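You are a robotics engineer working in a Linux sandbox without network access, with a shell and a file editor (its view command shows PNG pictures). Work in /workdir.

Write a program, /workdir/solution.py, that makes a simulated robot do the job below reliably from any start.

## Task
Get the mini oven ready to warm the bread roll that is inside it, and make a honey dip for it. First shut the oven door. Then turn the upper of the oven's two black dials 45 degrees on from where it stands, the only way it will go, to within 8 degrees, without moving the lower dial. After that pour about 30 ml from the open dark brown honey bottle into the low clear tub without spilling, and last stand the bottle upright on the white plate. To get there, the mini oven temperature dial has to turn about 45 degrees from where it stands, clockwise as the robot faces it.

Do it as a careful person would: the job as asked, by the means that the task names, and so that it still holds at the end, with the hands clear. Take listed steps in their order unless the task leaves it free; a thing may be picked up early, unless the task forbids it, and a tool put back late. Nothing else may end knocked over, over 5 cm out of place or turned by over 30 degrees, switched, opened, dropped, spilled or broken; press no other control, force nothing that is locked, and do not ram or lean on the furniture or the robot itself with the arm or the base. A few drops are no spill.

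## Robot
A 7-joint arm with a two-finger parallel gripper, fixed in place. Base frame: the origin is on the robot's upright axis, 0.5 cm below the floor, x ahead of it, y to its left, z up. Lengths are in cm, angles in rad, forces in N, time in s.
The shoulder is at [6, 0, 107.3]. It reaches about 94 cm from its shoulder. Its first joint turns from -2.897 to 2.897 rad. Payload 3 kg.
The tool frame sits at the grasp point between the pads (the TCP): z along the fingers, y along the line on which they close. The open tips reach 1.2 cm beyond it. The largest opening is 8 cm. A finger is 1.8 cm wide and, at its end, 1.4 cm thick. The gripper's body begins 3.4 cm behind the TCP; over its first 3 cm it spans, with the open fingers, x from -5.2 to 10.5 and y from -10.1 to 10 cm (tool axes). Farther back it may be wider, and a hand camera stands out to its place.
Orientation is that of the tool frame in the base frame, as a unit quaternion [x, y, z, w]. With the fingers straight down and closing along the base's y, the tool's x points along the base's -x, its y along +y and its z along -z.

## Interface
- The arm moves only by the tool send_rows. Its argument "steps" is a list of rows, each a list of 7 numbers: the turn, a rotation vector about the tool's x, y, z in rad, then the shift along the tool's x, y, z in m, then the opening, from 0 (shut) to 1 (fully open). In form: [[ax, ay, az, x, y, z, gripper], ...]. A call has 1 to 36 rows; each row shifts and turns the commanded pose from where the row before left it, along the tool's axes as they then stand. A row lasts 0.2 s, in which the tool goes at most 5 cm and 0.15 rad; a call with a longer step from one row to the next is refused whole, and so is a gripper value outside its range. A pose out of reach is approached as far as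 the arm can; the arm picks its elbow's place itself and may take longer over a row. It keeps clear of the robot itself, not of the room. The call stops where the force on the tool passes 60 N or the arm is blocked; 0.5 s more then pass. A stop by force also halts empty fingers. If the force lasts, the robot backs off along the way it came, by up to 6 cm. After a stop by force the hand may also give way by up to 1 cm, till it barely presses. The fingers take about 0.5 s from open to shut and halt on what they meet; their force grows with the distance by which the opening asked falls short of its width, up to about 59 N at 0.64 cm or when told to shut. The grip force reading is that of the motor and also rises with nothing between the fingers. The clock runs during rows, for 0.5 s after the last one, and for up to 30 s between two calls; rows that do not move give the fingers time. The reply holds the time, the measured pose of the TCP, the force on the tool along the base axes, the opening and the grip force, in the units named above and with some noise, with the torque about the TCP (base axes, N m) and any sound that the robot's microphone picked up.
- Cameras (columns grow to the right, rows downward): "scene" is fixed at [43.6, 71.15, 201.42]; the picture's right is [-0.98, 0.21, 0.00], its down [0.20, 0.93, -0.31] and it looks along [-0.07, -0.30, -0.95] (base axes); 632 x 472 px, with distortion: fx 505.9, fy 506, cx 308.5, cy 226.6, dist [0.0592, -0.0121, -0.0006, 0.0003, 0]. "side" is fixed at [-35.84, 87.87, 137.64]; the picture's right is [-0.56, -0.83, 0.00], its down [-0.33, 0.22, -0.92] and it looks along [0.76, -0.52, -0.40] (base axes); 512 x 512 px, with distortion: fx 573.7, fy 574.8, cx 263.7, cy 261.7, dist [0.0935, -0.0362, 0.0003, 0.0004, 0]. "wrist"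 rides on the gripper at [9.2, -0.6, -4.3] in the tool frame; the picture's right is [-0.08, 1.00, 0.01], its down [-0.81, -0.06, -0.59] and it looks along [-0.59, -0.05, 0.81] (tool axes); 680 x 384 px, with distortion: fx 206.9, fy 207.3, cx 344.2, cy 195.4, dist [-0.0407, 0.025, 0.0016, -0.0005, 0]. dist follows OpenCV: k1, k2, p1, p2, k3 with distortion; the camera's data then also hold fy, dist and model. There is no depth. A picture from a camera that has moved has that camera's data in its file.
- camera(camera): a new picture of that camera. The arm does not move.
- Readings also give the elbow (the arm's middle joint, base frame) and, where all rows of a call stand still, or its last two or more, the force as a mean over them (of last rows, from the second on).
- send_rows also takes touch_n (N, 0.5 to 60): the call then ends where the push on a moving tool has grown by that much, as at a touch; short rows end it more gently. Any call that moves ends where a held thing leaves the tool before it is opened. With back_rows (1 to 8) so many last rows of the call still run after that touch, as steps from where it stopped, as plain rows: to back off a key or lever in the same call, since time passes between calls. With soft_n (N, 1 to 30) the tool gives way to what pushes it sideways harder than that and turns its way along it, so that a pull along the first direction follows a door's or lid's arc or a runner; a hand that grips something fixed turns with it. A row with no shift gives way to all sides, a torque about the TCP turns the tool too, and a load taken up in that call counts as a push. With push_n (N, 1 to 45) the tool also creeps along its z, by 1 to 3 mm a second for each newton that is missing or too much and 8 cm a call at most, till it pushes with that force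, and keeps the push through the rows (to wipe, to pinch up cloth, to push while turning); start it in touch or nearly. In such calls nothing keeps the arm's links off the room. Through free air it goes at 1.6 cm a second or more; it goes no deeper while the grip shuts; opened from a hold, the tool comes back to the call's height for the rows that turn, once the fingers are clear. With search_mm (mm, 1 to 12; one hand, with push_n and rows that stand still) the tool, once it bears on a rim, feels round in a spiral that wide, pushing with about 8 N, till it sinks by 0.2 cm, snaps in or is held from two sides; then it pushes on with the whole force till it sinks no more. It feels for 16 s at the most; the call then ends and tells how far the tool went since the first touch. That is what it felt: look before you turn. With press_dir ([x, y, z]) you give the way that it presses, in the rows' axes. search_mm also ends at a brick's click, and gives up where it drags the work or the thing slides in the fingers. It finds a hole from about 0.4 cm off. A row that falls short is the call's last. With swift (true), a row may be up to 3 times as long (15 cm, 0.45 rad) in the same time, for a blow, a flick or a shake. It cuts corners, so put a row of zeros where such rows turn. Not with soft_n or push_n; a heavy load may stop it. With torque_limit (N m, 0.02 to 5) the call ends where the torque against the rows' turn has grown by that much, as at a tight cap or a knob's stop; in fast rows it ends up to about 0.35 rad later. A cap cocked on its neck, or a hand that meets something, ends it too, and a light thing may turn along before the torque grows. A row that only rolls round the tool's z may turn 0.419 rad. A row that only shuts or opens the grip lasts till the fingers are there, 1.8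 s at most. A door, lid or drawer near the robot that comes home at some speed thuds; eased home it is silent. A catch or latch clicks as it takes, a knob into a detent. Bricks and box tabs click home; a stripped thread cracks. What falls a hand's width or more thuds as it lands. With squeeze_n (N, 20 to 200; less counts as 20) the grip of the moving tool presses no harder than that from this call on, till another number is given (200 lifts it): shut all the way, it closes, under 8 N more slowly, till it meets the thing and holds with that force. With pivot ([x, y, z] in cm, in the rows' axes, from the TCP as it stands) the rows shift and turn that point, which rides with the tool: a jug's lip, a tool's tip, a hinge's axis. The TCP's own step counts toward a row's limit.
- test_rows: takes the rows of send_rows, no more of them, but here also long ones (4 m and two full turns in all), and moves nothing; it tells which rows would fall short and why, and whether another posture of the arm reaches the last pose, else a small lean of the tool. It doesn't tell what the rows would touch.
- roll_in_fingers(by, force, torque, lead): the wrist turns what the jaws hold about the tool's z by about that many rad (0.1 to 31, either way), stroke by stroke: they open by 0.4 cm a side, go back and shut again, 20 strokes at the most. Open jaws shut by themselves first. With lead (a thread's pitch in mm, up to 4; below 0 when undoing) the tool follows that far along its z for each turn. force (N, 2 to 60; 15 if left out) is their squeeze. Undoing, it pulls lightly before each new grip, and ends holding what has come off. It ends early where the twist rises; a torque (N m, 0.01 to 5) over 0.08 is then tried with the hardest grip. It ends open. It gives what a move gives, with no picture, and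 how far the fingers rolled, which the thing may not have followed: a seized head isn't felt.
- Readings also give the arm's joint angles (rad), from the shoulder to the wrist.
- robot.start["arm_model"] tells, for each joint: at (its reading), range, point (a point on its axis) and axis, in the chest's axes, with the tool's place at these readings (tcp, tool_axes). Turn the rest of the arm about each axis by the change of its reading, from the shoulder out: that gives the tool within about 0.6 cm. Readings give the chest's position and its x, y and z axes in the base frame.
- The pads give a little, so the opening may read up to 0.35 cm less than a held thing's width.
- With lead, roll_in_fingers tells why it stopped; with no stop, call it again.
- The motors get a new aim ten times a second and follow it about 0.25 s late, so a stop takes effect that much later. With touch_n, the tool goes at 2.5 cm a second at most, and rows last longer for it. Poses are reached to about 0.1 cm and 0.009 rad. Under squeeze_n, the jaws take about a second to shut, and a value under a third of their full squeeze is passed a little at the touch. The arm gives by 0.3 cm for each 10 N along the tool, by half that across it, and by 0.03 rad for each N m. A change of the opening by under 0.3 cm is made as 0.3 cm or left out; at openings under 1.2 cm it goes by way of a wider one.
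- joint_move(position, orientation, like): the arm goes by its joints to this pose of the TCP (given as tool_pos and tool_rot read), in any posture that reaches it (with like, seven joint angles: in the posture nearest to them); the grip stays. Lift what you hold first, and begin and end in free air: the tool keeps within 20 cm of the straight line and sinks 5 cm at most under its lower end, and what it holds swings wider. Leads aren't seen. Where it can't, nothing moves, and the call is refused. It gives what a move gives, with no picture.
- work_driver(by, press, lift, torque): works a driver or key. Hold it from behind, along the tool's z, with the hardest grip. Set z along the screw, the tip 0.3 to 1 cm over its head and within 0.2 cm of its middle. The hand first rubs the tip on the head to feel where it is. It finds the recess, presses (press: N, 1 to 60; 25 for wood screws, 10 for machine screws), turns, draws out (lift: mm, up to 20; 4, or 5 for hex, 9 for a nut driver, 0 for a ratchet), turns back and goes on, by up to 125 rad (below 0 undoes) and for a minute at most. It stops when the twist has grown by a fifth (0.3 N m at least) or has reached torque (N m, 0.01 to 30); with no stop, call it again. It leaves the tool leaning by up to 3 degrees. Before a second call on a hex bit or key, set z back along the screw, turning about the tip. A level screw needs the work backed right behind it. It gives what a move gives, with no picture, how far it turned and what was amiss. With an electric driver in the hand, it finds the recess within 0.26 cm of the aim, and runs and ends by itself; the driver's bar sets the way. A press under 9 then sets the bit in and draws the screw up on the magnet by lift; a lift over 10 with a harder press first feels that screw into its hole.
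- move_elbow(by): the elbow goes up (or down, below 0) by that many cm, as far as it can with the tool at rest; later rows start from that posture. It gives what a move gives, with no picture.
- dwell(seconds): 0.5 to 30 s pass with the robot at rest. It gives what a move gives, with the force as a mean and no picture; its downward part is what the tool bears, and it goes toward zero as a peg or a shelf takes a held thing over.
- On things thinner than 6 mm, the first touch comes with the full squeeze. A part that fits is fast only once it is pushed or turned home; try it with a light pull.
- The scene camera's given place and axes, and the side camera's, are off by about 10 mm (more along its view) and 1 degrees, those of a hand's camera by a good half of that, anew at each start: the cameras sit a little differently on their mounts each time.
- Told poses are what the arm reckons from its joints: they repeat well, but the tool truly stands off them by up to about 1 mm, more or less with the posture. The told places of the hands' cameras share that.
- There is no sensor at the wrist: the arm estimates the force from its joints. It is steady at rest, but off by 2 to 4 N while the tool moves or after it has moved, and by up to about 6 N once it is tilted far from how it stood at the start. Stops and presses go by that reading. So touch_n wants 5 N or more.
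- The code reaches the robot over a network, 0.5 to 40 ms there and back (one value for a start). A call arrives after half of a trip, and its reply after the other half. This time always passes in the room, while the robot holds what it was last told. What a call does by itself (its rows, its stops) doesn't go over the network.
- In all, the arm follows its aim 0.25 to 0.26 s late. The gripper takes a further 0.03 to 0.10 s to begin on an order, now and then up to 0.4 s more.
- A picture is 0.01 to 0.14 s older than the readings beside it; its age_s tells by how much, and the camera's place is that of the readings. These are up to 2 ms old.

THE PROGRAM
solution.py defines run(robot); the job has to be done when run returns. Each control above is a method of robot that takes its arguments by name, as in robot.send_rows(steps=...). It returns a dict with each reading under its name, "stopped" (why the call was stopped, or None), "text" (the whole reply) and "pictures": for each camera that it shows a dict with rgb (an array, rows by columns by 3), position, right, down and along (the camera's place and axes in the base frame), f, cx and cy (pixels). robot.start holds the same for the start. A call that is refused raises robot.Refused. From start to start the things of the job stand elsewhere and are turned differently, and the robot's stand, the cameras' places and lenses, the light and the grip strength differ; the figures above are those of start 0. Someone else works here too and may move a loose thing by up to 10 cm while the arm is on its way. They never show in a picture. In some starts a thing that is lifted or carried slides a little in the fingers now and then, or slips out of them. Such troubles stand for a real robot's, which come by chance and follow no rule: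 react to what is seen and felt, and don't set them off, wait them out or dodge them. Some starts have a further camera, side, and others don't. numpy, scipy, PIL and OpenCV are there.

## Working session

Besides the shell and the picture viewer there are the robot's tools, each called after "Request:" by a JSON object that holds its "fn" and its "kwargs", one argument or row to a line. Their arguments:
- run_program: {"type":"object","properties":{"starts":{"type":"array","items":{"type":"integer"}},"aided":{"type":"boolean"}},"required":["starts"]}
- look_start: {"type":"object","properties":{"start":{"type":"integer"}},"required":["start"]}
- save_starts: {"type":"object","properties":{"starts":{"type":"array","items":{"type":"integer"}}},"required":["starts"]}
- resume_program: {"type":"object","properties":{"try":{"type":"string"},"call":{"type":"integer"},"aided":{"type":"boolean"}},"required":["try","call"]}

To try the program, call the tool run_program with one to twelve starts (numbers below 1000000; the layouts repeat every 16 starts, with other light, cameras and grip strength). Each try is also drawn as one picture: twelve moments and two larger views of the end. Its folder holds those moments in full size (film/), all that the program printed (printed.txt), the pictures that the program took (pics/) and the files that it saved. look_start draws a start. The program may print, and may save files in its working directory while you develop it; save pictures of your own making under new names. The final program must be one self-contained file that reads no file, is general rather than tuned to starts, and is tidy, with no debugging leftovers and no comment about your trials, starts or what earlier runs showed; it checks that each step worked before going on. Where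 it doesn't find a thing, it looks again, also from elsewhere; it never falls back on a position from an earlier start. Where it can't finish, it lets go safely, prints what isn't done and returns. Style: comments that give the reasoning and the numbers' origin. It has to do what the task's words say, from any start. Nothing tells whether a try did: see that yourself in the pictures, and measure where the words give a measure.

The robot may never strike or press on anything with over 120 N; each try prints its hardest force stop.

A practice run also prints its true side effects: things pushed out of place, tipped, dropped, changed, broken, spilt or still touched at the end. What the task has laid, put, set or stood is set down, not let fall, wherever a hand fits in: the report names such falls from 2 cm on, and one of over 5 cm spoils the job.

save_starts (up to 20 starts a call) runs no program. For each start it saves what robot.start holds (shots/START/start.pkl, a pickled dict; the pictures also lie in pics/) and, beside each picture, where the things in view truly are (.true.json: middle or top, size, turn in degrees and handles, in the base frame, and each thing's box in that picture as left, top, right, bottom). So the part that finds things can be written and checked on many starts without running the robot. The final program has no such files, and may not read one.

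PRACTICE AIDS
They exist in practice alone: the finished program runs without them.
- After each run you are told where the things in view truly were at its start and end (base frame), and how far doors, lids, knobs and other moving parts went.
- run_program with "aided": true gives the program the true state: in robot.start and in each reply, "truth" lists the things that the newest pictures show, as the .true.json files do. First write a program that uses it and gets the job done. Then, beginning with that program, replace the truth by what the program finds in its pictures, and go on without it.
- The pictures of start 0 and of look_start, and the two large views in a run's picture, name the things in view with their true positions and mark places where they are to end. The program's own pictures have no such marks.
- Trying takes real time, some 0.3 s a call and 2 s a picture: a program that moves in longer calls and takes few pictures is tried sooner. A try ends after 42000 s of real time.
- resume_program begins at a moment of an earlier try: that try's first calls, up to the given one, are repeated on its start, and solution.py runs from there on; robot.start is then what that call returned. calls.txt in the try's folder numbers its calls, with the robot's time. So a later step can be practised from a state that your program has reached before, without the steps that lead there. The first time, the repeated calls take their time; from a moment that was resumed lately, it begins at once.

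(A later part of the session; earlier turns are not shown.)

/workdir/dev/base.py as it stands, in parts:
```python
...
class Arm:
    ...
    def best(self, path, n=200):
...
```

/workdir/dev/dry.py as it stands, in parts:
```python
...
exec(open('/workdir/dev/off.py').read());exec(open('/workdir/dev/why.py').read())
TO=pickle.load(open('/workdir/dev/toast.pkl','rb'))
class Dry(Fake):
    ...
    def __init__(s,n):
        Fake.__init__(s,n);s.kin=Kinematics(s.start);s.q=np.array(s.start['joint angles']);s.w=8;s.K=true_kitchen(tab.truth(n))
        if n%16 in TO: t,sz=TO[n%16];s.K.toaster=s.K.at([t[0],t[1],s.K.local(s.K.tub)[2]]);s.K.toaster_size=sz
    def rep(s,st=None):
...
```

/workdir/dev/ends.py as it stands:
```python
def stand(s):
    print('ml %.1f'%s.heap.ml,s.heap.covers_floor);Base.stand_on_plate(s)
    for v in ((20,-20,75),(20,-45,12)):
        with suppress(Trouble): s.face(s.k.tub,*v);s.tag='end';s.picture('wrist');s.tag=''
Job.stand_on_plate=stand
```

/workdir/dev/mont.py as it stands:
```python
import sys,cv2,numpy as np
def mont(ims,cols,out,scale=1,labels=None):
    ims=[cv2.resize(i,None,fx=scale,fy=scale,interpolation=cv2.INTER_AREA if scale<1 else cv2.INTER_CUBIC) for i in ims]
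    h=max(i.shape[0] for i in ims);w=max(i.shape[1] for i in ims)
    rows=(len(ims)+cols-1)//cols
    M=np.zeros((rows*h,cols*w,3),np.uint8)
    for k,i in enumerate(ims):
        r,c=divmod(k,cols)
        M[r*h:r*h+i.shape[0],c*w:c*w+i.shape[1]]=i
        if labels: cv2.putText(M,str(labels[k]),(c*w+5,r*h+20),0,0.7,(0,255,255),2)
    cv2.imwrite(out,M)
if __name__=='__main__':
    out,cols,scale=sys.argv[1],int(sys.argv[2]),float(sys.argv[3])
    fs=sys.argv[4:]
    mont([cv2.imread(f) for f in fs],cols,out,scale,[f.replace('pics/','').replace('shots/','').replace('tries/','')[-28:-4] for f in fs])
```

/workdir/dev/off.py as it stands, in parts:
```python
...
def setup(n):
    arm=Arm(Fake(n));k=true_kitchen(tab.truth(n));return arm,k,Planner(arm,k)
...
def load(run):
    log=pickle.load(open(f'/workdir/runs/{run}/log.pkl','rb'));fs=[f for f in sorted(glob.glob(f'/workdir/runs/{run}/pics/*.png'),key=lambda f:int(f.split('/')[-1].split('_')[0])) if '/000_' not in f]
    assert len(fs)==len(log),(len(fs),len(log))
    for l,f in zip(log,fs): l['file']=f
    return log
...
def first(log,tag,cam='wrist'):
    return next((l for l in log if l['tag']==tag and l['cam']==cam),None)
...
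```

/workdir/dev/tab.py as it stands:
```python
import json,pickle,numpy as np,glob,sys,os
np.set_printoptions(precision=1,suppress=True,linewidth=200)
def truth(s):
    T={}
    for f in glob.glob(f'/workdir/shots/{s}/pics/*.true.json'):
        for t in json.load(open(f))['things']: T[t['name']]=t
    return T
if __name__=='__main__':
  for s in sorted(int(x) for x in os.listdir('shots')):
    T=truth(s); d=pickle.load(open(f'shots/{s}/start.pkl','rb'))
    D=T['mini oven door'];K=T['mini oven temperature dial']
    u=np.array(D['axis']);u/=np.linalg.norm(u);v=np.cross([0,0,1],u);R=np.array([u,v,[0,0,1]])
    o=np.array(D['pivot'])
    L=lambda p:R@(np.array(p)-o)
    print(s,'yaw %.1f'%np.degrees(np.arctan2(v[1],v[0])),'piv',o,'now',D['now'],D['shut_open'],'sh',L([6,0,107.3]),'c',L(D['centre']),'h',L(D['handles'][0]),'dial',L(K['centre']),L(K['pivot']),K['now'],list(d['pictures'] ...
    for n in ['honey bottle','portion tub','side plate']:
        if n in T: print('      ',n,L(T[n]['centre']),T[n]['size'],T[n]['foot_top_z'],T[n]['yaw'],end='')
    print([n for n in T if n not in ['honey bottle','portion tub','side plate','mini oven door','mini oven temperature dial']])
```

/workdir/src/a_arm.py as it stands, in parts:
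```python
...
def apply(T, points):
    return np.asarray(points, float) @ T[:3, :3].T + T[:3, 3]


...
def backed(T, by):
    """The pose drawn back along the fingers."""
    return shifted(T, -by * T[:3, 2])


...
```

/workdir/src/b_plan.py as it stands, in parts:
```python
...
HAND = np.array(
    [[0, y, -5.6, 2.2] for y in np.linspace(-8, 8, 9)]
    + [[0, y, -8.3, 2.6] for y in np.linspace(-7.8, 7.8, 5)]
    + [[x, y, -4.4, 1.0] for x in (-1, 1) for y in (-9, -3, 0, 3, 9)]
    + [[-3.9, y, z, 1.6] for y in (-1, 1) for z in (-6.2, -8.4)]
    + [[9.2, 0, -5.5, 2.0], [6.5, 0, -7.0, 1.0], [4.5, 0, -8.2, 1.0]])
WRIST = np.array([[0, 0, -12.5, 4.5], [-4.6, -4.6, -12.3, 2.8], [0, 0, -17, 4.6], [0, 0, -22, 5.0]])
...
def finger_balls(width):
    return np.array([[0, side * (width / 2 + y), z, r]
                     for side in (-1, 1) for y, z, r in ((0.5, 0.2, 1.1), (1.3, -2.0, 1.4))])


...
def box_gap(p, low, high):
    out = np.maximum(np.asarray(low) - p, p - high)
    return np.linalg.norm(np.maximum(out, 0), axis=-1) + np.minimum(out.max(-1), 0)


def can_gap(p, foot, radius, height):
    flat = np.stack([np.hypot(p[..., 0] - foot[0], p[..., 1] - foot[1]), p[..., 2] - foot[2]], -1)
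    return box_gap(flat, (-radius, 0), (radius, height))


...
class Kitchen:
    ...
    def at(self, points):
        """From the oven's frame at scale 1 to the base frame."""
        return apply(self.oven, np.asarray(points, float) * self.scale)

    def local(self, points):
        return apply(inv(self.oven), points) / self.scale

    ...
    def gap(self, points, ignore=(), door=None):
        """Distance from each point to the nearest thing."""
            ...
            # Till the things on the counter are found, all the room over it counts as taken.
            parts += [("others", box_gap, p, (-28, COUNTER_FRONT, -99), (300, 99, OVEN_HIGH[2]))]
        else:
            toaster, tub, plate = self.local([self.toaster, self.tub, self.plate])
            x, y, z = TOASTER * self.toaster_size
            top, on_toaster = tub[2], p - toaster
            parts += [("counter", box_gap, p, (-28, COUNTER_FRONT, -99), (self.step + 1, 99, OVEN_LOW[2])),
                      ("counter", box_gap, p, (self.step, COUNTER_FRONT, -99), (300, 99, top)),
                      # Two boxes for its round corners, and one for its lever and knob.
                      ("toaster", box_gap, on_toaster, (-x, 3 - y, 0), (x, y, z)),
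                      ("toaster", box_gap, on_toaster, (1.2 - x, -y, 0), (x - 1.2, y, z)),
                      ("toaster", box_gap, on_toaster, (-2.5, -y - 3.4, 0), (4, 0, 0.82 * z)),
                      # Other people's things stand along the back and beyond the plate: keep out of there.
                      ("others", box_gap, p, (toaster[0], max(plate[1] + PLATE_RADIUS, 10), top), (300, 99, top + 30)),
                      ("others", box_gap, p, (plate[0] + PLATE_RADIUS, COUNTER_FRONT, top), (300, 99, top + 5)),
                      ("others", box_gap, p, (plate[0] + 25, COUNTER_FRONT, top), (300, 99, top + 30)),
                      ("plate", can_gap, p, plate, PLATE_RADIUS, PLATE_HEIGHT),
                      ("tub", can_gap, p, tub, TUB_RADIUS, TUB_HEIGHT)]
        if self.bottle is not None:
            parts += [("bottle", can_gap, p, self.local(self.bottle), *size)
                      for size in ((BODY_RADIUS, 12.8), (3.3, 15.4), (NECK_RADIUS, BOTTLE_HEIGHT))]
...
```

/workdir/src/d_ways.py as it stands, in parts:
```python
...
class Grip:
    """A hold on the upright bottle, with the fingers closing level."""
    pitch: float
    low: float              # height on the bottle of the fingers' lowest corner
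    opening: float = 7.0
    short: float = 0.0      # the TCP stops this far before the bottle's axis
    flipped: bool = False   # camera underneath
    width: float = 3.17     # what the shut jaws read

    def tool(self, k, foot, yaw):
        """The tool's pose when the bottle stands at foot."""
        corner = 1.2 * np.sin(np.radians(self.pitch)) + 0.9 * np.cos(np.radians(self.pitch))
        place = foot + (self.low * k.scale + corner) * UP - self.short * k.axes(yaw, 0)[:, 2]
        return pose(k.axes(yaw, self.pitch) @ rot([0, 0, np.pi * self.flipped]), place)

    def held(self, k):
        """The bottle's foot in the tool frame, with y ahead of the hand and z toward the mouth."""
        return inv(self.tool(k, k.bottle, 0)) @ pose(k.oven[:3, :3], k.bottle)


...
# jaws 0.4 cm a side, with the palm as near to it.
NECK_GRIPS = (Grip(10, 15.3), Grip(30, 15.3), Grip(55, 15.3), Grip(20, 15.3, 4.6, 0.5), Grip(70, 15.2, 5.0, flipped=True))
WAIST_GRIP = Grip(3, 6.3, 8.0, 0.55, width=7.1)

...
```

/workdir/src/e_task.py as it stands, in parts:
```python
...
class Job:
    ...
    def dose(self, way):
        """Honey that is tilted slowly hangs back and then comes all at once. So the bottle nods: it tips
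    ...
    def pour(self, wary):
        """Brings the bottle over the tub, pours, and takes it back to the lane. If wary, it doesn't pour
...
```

```bash
cd /workdir && sed -i "s/^TO=pickle.load(open('\/workdir\/dev\/toast.pkl','rb'))/TO={int(a.split('start')[1]):b for a,b in pickle.load(open('\/workdir\/dev\/toast.pkl','rb')).items()}/; s/t,sz=TO\[n%16\];s.K.toaster=s.K.at(\[t\[0\],t\[1\],s.K.local(s.K.tub)\[2\]\]);s.K.toaster_size=sz/s.K.toaster,s.K.toaster_size=TO[n%16]/" dev/dry.py
export OMP_NUM_THREADS=1; (python3 dev/dry.py 1 2 3 4 5 6 7 > /tmp/d1 2>&1 & python3 dev/dry.py 8 9 10 11 13 14 15 > /tmp/d2 2>&1; wait); cat /tmp/d1 /tmp/d2; cat src/*.py dev/hook.py dev/ends.py > solution.py
A=""; B=""; for n in $(seq 0 15); do A="$A $n:bottle:the_bottle:$n $n:bottle:waist:$n $n:bottle:bottle_late:1$n"; B="$B $n:tub:waist:$n $n:tub:the_oven:2$n $n:plate:bottle_late:$n"; done
nohup python3 dev/dry.py $A > /tmp/d3 2>&1 &
nohup python3 dev/dry.py $B > /tmp/d4 2>&1 &
```

```text
1 (-45, -1, 18) vis 0.80 26s
2 (-90, -1, 18) vis 0.89 23s
3 (-45, -1, 18) vis 0.81 27s
4 (-45, -1, 18) vis 0.96 24s
5 (-60, -1, 18) vis 1.00 27s
6 (-45, -1, 18) vis 0.94 26s
7 Stopped: the arm has no clear way to the bottle. Not done: turn the upper dial, pour the honey, stand the bottle on the plate.
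vis 0.00 12s
8 (-45, -1, 18) vis 0.80 23s
9 (-90, -1, 18) vis 0.97 25s
10 (-90, -1, 18) vis 1.00 25s
11 (-30, 1, 18) vis 0.68 27s
13 (-90, -1, 18) vis 0.97 28s
14 (-45, -1, 18) vis 0.94 26s
15 (-15, 1, 18) vis 1.00 24s
```

```bash
cd /workdir && python3 dev/dry.py -v 7; python3 - <<'E'
exec(open('/workdir/dev/off.py').read())
for a,(t,s) in pickle.load(open('dev/toast.pkl','rb')).items():
    n=int(a.split('start')[1]);arm,k,P=setup(n);print(n,k.local(t).round(1),s.round(2),'bottle',k.local(k.bottle).round(1),'sh',k.local(arm.kin.shoulder).round())
l=load('010_start7');ims=[cv2.imread(first(l,t)['file']) for t in ('top','high')];mont(ims,2,'viz/a.png')
E
```

```text
7 (0, 0, 5) 
    [(((0, 1), 'dial', 'load'), 43), (((0, 3), 'oven', 'load'), 26), (((0, 1), 'oven', 'load'), 18), (((0, 1), 'joint', 4), 15), (((0, 3), 'toaster', 'hand'), 10), (((0, 1), 'toaster', 'hand'), 4), (('stage in/out', 116, 0), 1)]

    [(((0, 1), 'oven', 'load'), 142), (((0, 1), 'toaster', 'load'), 43), (((0, 1), 'toaster', 'hand'), 26), (((0, 3), 'oven', 'load'), 21), (((0, 3), 'toaster', 'hand'), 18), (((0, 1), 'self'), 10), (((0, 1), 'joint', 5), 10), (((0, 1), 'joint', 6), 1), (((0, 1), 'joint', 4), 1)]

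    [(((0, 1), 'oven', 'load'), 176), (((0, 1), 'toaster', 'hand'), 127), (((0, 1), 'joint', 6), 6), (('stage in/out', 309, 0), 1)]

    [(((0, 3), 'dial', 'hand'), 42), (((0, 1), 'dial', 'load'), 37), (((0, 1), 'toaster', 'hand'), 30), (((0, 1), 'door', 'hand'), 28), (((0, 3), 'toaster', 'hand'), 17), (((0, 1), 'door', 'wrist1'), 16), (((0, 1), 'toaster', 'load'), 14), (((0, 1), 'oven', 'hand'), 12), (((0, 1), 'oven', 'load'), 11)]

    [(((0, 1), 'toaster', 'hand'), 180), (((0, 1), 'oven', 'load'), 145), (('stage in/out', 325, 0), 1)]
Stopped: the arm has no clear way to the bottle. Not done: turn the upper dial, pour the honey, stand the bottle on the plate.
vis 0.00 26s
1 [44.2 16.9 -4.6] [1.06 1.09 1.02] bottle [ 26.9 -11.3  -2.2] sh [ 35. -65.  15.]
3 [43.5 14.7  1.8] [1.03 0.93 0.97] bottle [26.  -6.6 -2.2] sh [ 28. -66.  21.]
7 [43.6 16.9  1.7] [1.17 1.06 1.08] bottle [26.1  2.9 -2.2] sh [ 59. -40.  18.]
2 [43.5 17.   1.7] [0.98 1.01 1.06] bottle [21.9 -5.7 -2.2] sh [ 33. -62.  22.]
4 [43.3 16.4 -5.1] [1.01 1.06 1.02] bottle [ 25.  -11.3  -2.2] sh [ 34. -62.  15.]
5 [43.5 16.3  0.7] [1.04 1.01 0.95] bottle [ 18.3 -12.   -2.3] sh [ 40. -64.  23.]
6 [44.5 17.2  1.7] [1.   1.05 0.95] bottle [18.9 -6.9 -2.3] sh [ 41. -70.  26.]
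8 [43.4 16.2  1.6] [1.   1.07 1.  ] bottle [25.8 -7.8 -2.3] sh [ 35. -68.  24.]
9 [44.6 18.   1.8] [1.07 1.03 1.07] bottle [ 22.1 -10.2  -2.2] sh [ 38. -66.  22.]
10 [43.3 16.2 -0.5] [1.02 1.   0.95] bottle [17.7 -8.1 -2.2] sh [ 38. -64.  21.]
11 [43.5 16.2  1.6] [0.96 0.97 0.93] bottle [27.9 -2.8 -2.3] sh [ 37. -66.  25.]
13 [43.4 14.7  1.8] [0.99 0.95 0.97] bottle [24.  -7.6 -2.3] sh [ 37. -62.  19.]
14 [43.5 16.4  1.7] [1.09 1.02 1.06] bottle [26.  -4.2 -2.2] sh [ 36. -70.  23.]
15 [43.3 16.2 -5.9] [1.05 0.98 0.98] bottle [26.5  0.6 -2.2] sh [ 64. -38.  16.]
```

View /workdir/viz/a.png

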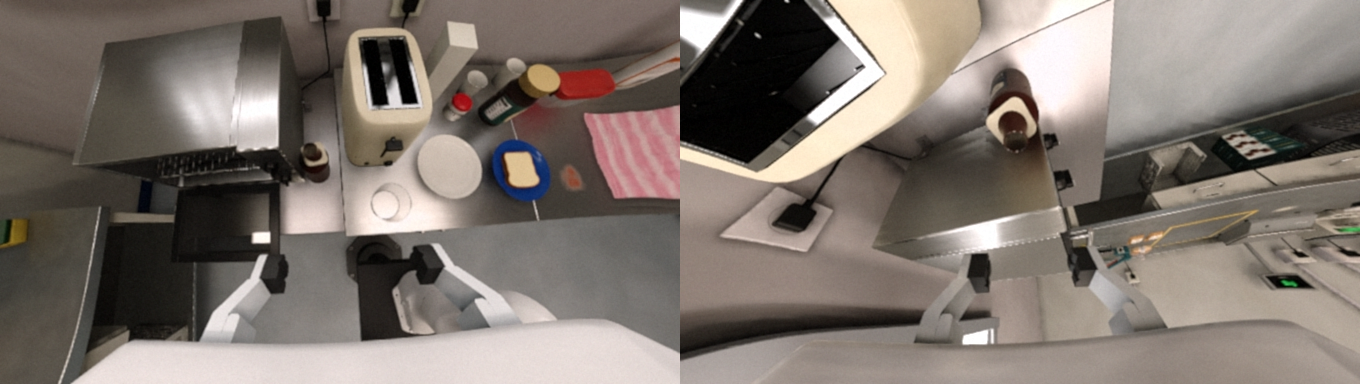

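```bash
cd /workdir && python3 - <<'E'
f='src/b_plan.py';s=open(f).read()
s=s.replace('''                      # Two boxes for its round corners, and one for its lever and knob.
                      ("toaster", box_gap, on_toaster, (-x, 3 - y, 0), (x, y, z)),
                      ("toaster", box_gap, on_toaster, (1.2 - x, -y, 0), (x - 1.2, y, z)),
                      ("toaster", box_gap, on_toaster, (-2.5, -y - 3.4, 0), (4, 0, 0.82 * z)),
''','''                      ("toaster", rounded_box_gap, on_toaster, (-x, -y, -3), (x, y, z), 3),
                      ("toaster", box_gap, on_toaster, (-2.5, -y - 3.4, 0), (4, 0, 0.82 * z)),    # lever and knob
''')
s=s.replace('''def can_gap(''','''def rounded_box_gap(p, low, high, radius):
    return box_gap(p, np.add(low, radius), np.subtract(high, radius)) - radius


def can_gap(''')
open(f,'w').write(s)
E
cat > dev/g1.py <<'E'
exec(open('/workdir/dev/off.py').read())
arm,k,P=setup(7);k.door=0;k.toaster,k.toaster_size=pickle.load(open('dev/toast.pkl','rb'))['010_start7']
for b in ((26.1,2.9),(26.1,4.5),(28,4),(27,8),(26,1),(23,-5),(18,-7)):
  k.bottle=k.at([*b,-2.2]);res=[]
  for pitch,short,fl in itertools.product((-5,0,5,10,20,30,45,60,70,80,90),(0,.5,.8),(0,1)):
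    g=Grip(pitch,15.3,4.4,short,fl);best=[]
    if short and pitch>30: continue
    B=np.vstack([WRIST,HAND,finger_balls(g.opening)])
    for yaw in range(-60,121,2):
        T=g.tool(k,k.bottle,yaw);best.append((min((k.gap(apply(t,B[:,:3]),('bottle',))-B[:,3]).min() for t in (T,backed(T,3))),yaw))
    c,y=max(best);res.append((round(float(c),2),pitch,short,fl,y))
  res.sort(reverse=True);print(b,res[:4],[r for r in res if r[2]<.6 and r[1]<40][:2],[r for r in res if r[1]>40][:2])
E
python3 dev/g1.py
```

```text
(26.1, 2.9) [(0.95, 70, 0, 1, 72), (0.69, 0, 0.8, 1, 20), (0.69, 0, 0.8, 0, 20), (0.61, 5, 0.8, 1, 20)] [(0.45, 0, 0.5, 1, 20), (0.45, 0, 0.5, 0, 20)] [(0.95, 70, 0, 1, 72), (0.13, 60, 0, 1, 76)]
(26.1, 4.5) [(0.5, 70, 0, 1, 66), (0.11, -5, 0.8, 1, 14), (0.11, -5, 0.8, 0, 14), (0.02, -5, 0.5, 1, 12)] [(0.02, -5, 0.5, 1, 12), (0.02, -5, 0.5, 0, 12)] [(0.5, 70, 0, 1, 66), (-0.15, 80, 0, 1, 58)]
(28, 4) [(0.46, 90, 0, 1, 66), (0.44, -5, 0.8, 1, 12), (0.44, -5, 0.8, 0, 12), (0.41, -5, 0.5, 1, 12)] [(0.41, -5, 0.5, 1, 12), (0.41, -5, 0.5, 0, 12)] [(0.46, 90, 0, 1, 66), (0.17, 80, 0, 1, 68)]
(27, 8) [(-1.22, 80, 0, 1, 54), (-1.23, 70, 0, 1, 56), (-1.51, 90, 0, 1, 58), (-1.77, 70, 0, 0, 48)] [(-3.25, 0, 0.5, 1, 10), (-3.25, 0, 0.5, 0, 10)] [(-1.22, 80, 0, 1, 54), (-1.23, 70, 0, 1, 56)]
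(26, 1) [(1.09, 5, 0.8, 1, 28), (1.09, 5, 0.8, 0, 28), (1.09, 0, 0.8, 1, 28), (1.09, 0, 0.8, 0, 28)] [(0.9, 0, 0.5, 1, 28), (0.9, 0, 0.5, 0, 28)] [(0.95, 70, 0, 1, 82), (0.9, 60, 0, 1, 82)]
(23, -5) [(3.94, 0, 0.8, 0, 42), (3.94, -5, 0.8, 0, 42), (3.93, 5, 0.8, 0, 42), (3.9, 10, 0.8, 1, 42)] [(3.64, 10, 0.5, 1, 42), (3.64, 10, 0.5, 0, 42)] [(3.16, 45, 0, 1, 42), (2.9, 60, 0, 1, 36)]
(18, -7) [(4.13, -5, 0.8, 1, -2), (4.13, -5, 0.8, 0, -2), (4.1, 0, 0.8, 1, -2), (4.1, 0, 0.8, 0, -2)] [(3.86, -5, 0.5, 1, -2), (3.86, -5, 0.5, 0, -2)] [(3.31, 60, 0, 1, 0), (3.29, 45, 0, 1, -2)]
```

```bash
cd /workdir && python3 - <<'E'
f='src/d_ways.py';s=open(f).read()
s=s.replace('''NECK_GRIPS = (Grip(10, 15.3), Grip(30, 15.3), Grip(55, 15.3), Grip(20, 15.3, 4.6, 0.5), Grip(70, 15.2, 5.0, flipped=True))''',
'''NECK_GRIPS = (Grip(10), Grip(30), Grip(55),
              # Narrow ones, for the gap between the oven and the toaster.
              Grip(3, 4.4, short=0.5), Grip(70, 4.6, flipped=True), Grip(86, 4.6, flipped=True))''')
s=s.replace('WAIST_GRIP = Grip(3, 6.3, 8.0, 0.55, width=7.1)','WAIST_GRIP = Grip(3, 8.0, low=6.3, short=0.55, width=7.1)')
s=s.replace('''    low: float              # height on the bottle of the fingers' lowest corner
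    opening: float = 7.0
''','''    opening: float = 7.0
    low: float = 15.3       # height on the bottle of the fingers' lowest corner
''')
open(f,'w').write(s)
E
python3 dev/dry.py -v 7 15 11; cat /tmp/d3 /tmp/d4 | cut -c1-150
```

```text
7 (0, 0, 5) (70, 72) 0 (-45, 0) (3, 0) (-30, 1, 18) 0 (70, 0) -45 -45 vis 0.80 37s
15 (0, 0, 5) (30, 48) 30 (60, 0) (3, 0) (-15, 1, 18) 0 (30, -6) -60 -60 vis 1.00 35s
11 (0, 0, 5) (70, 18) 0 (90, -20) (3, 0) (-30, 1, 18) 0 (30, 0) -45 -45 vis 0.68 42s
0:bottle:the_bottle:0 [moved bottle [18. -5.]] (-90, -1, 18) vis 1.00 44s
0:bottle:waist:0 [moved bottle [-6. -6.]] (-90, -1, 18) vis 1.00 51s
0:bottle:bottle_late:10 (-90, -1, 18) [moved bottle [ 5. -8.]] vis 1.00 58s
0:tub:waist:0 [moved tub [44. -9.]] (-90, -1, 18) (-90, -1, 18) vis 1.00 51s
0:tub:the_oven:20 [moved tub [ 46. -10.]] (-90, -1, 18) vis 1.00 40s
0:plate:bottle_late:0 (-90, -1, 18) [moved plate [62. 10.]] Stopped: the arm has no clear way to the plate. Not done: stand the bottle on the plate.
vis 1.00 42s
1:tub:waist:1 [moved tub [ 47. -10.]] (-45, -1, 18) (-45, -1, 18) vis 0.91 68s
```

```bash
cd /workdir && cat src/*.py dev/hook.py dev/ends.py > solution.py && python3 -c "import solution"
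```

```text
(no output)
```

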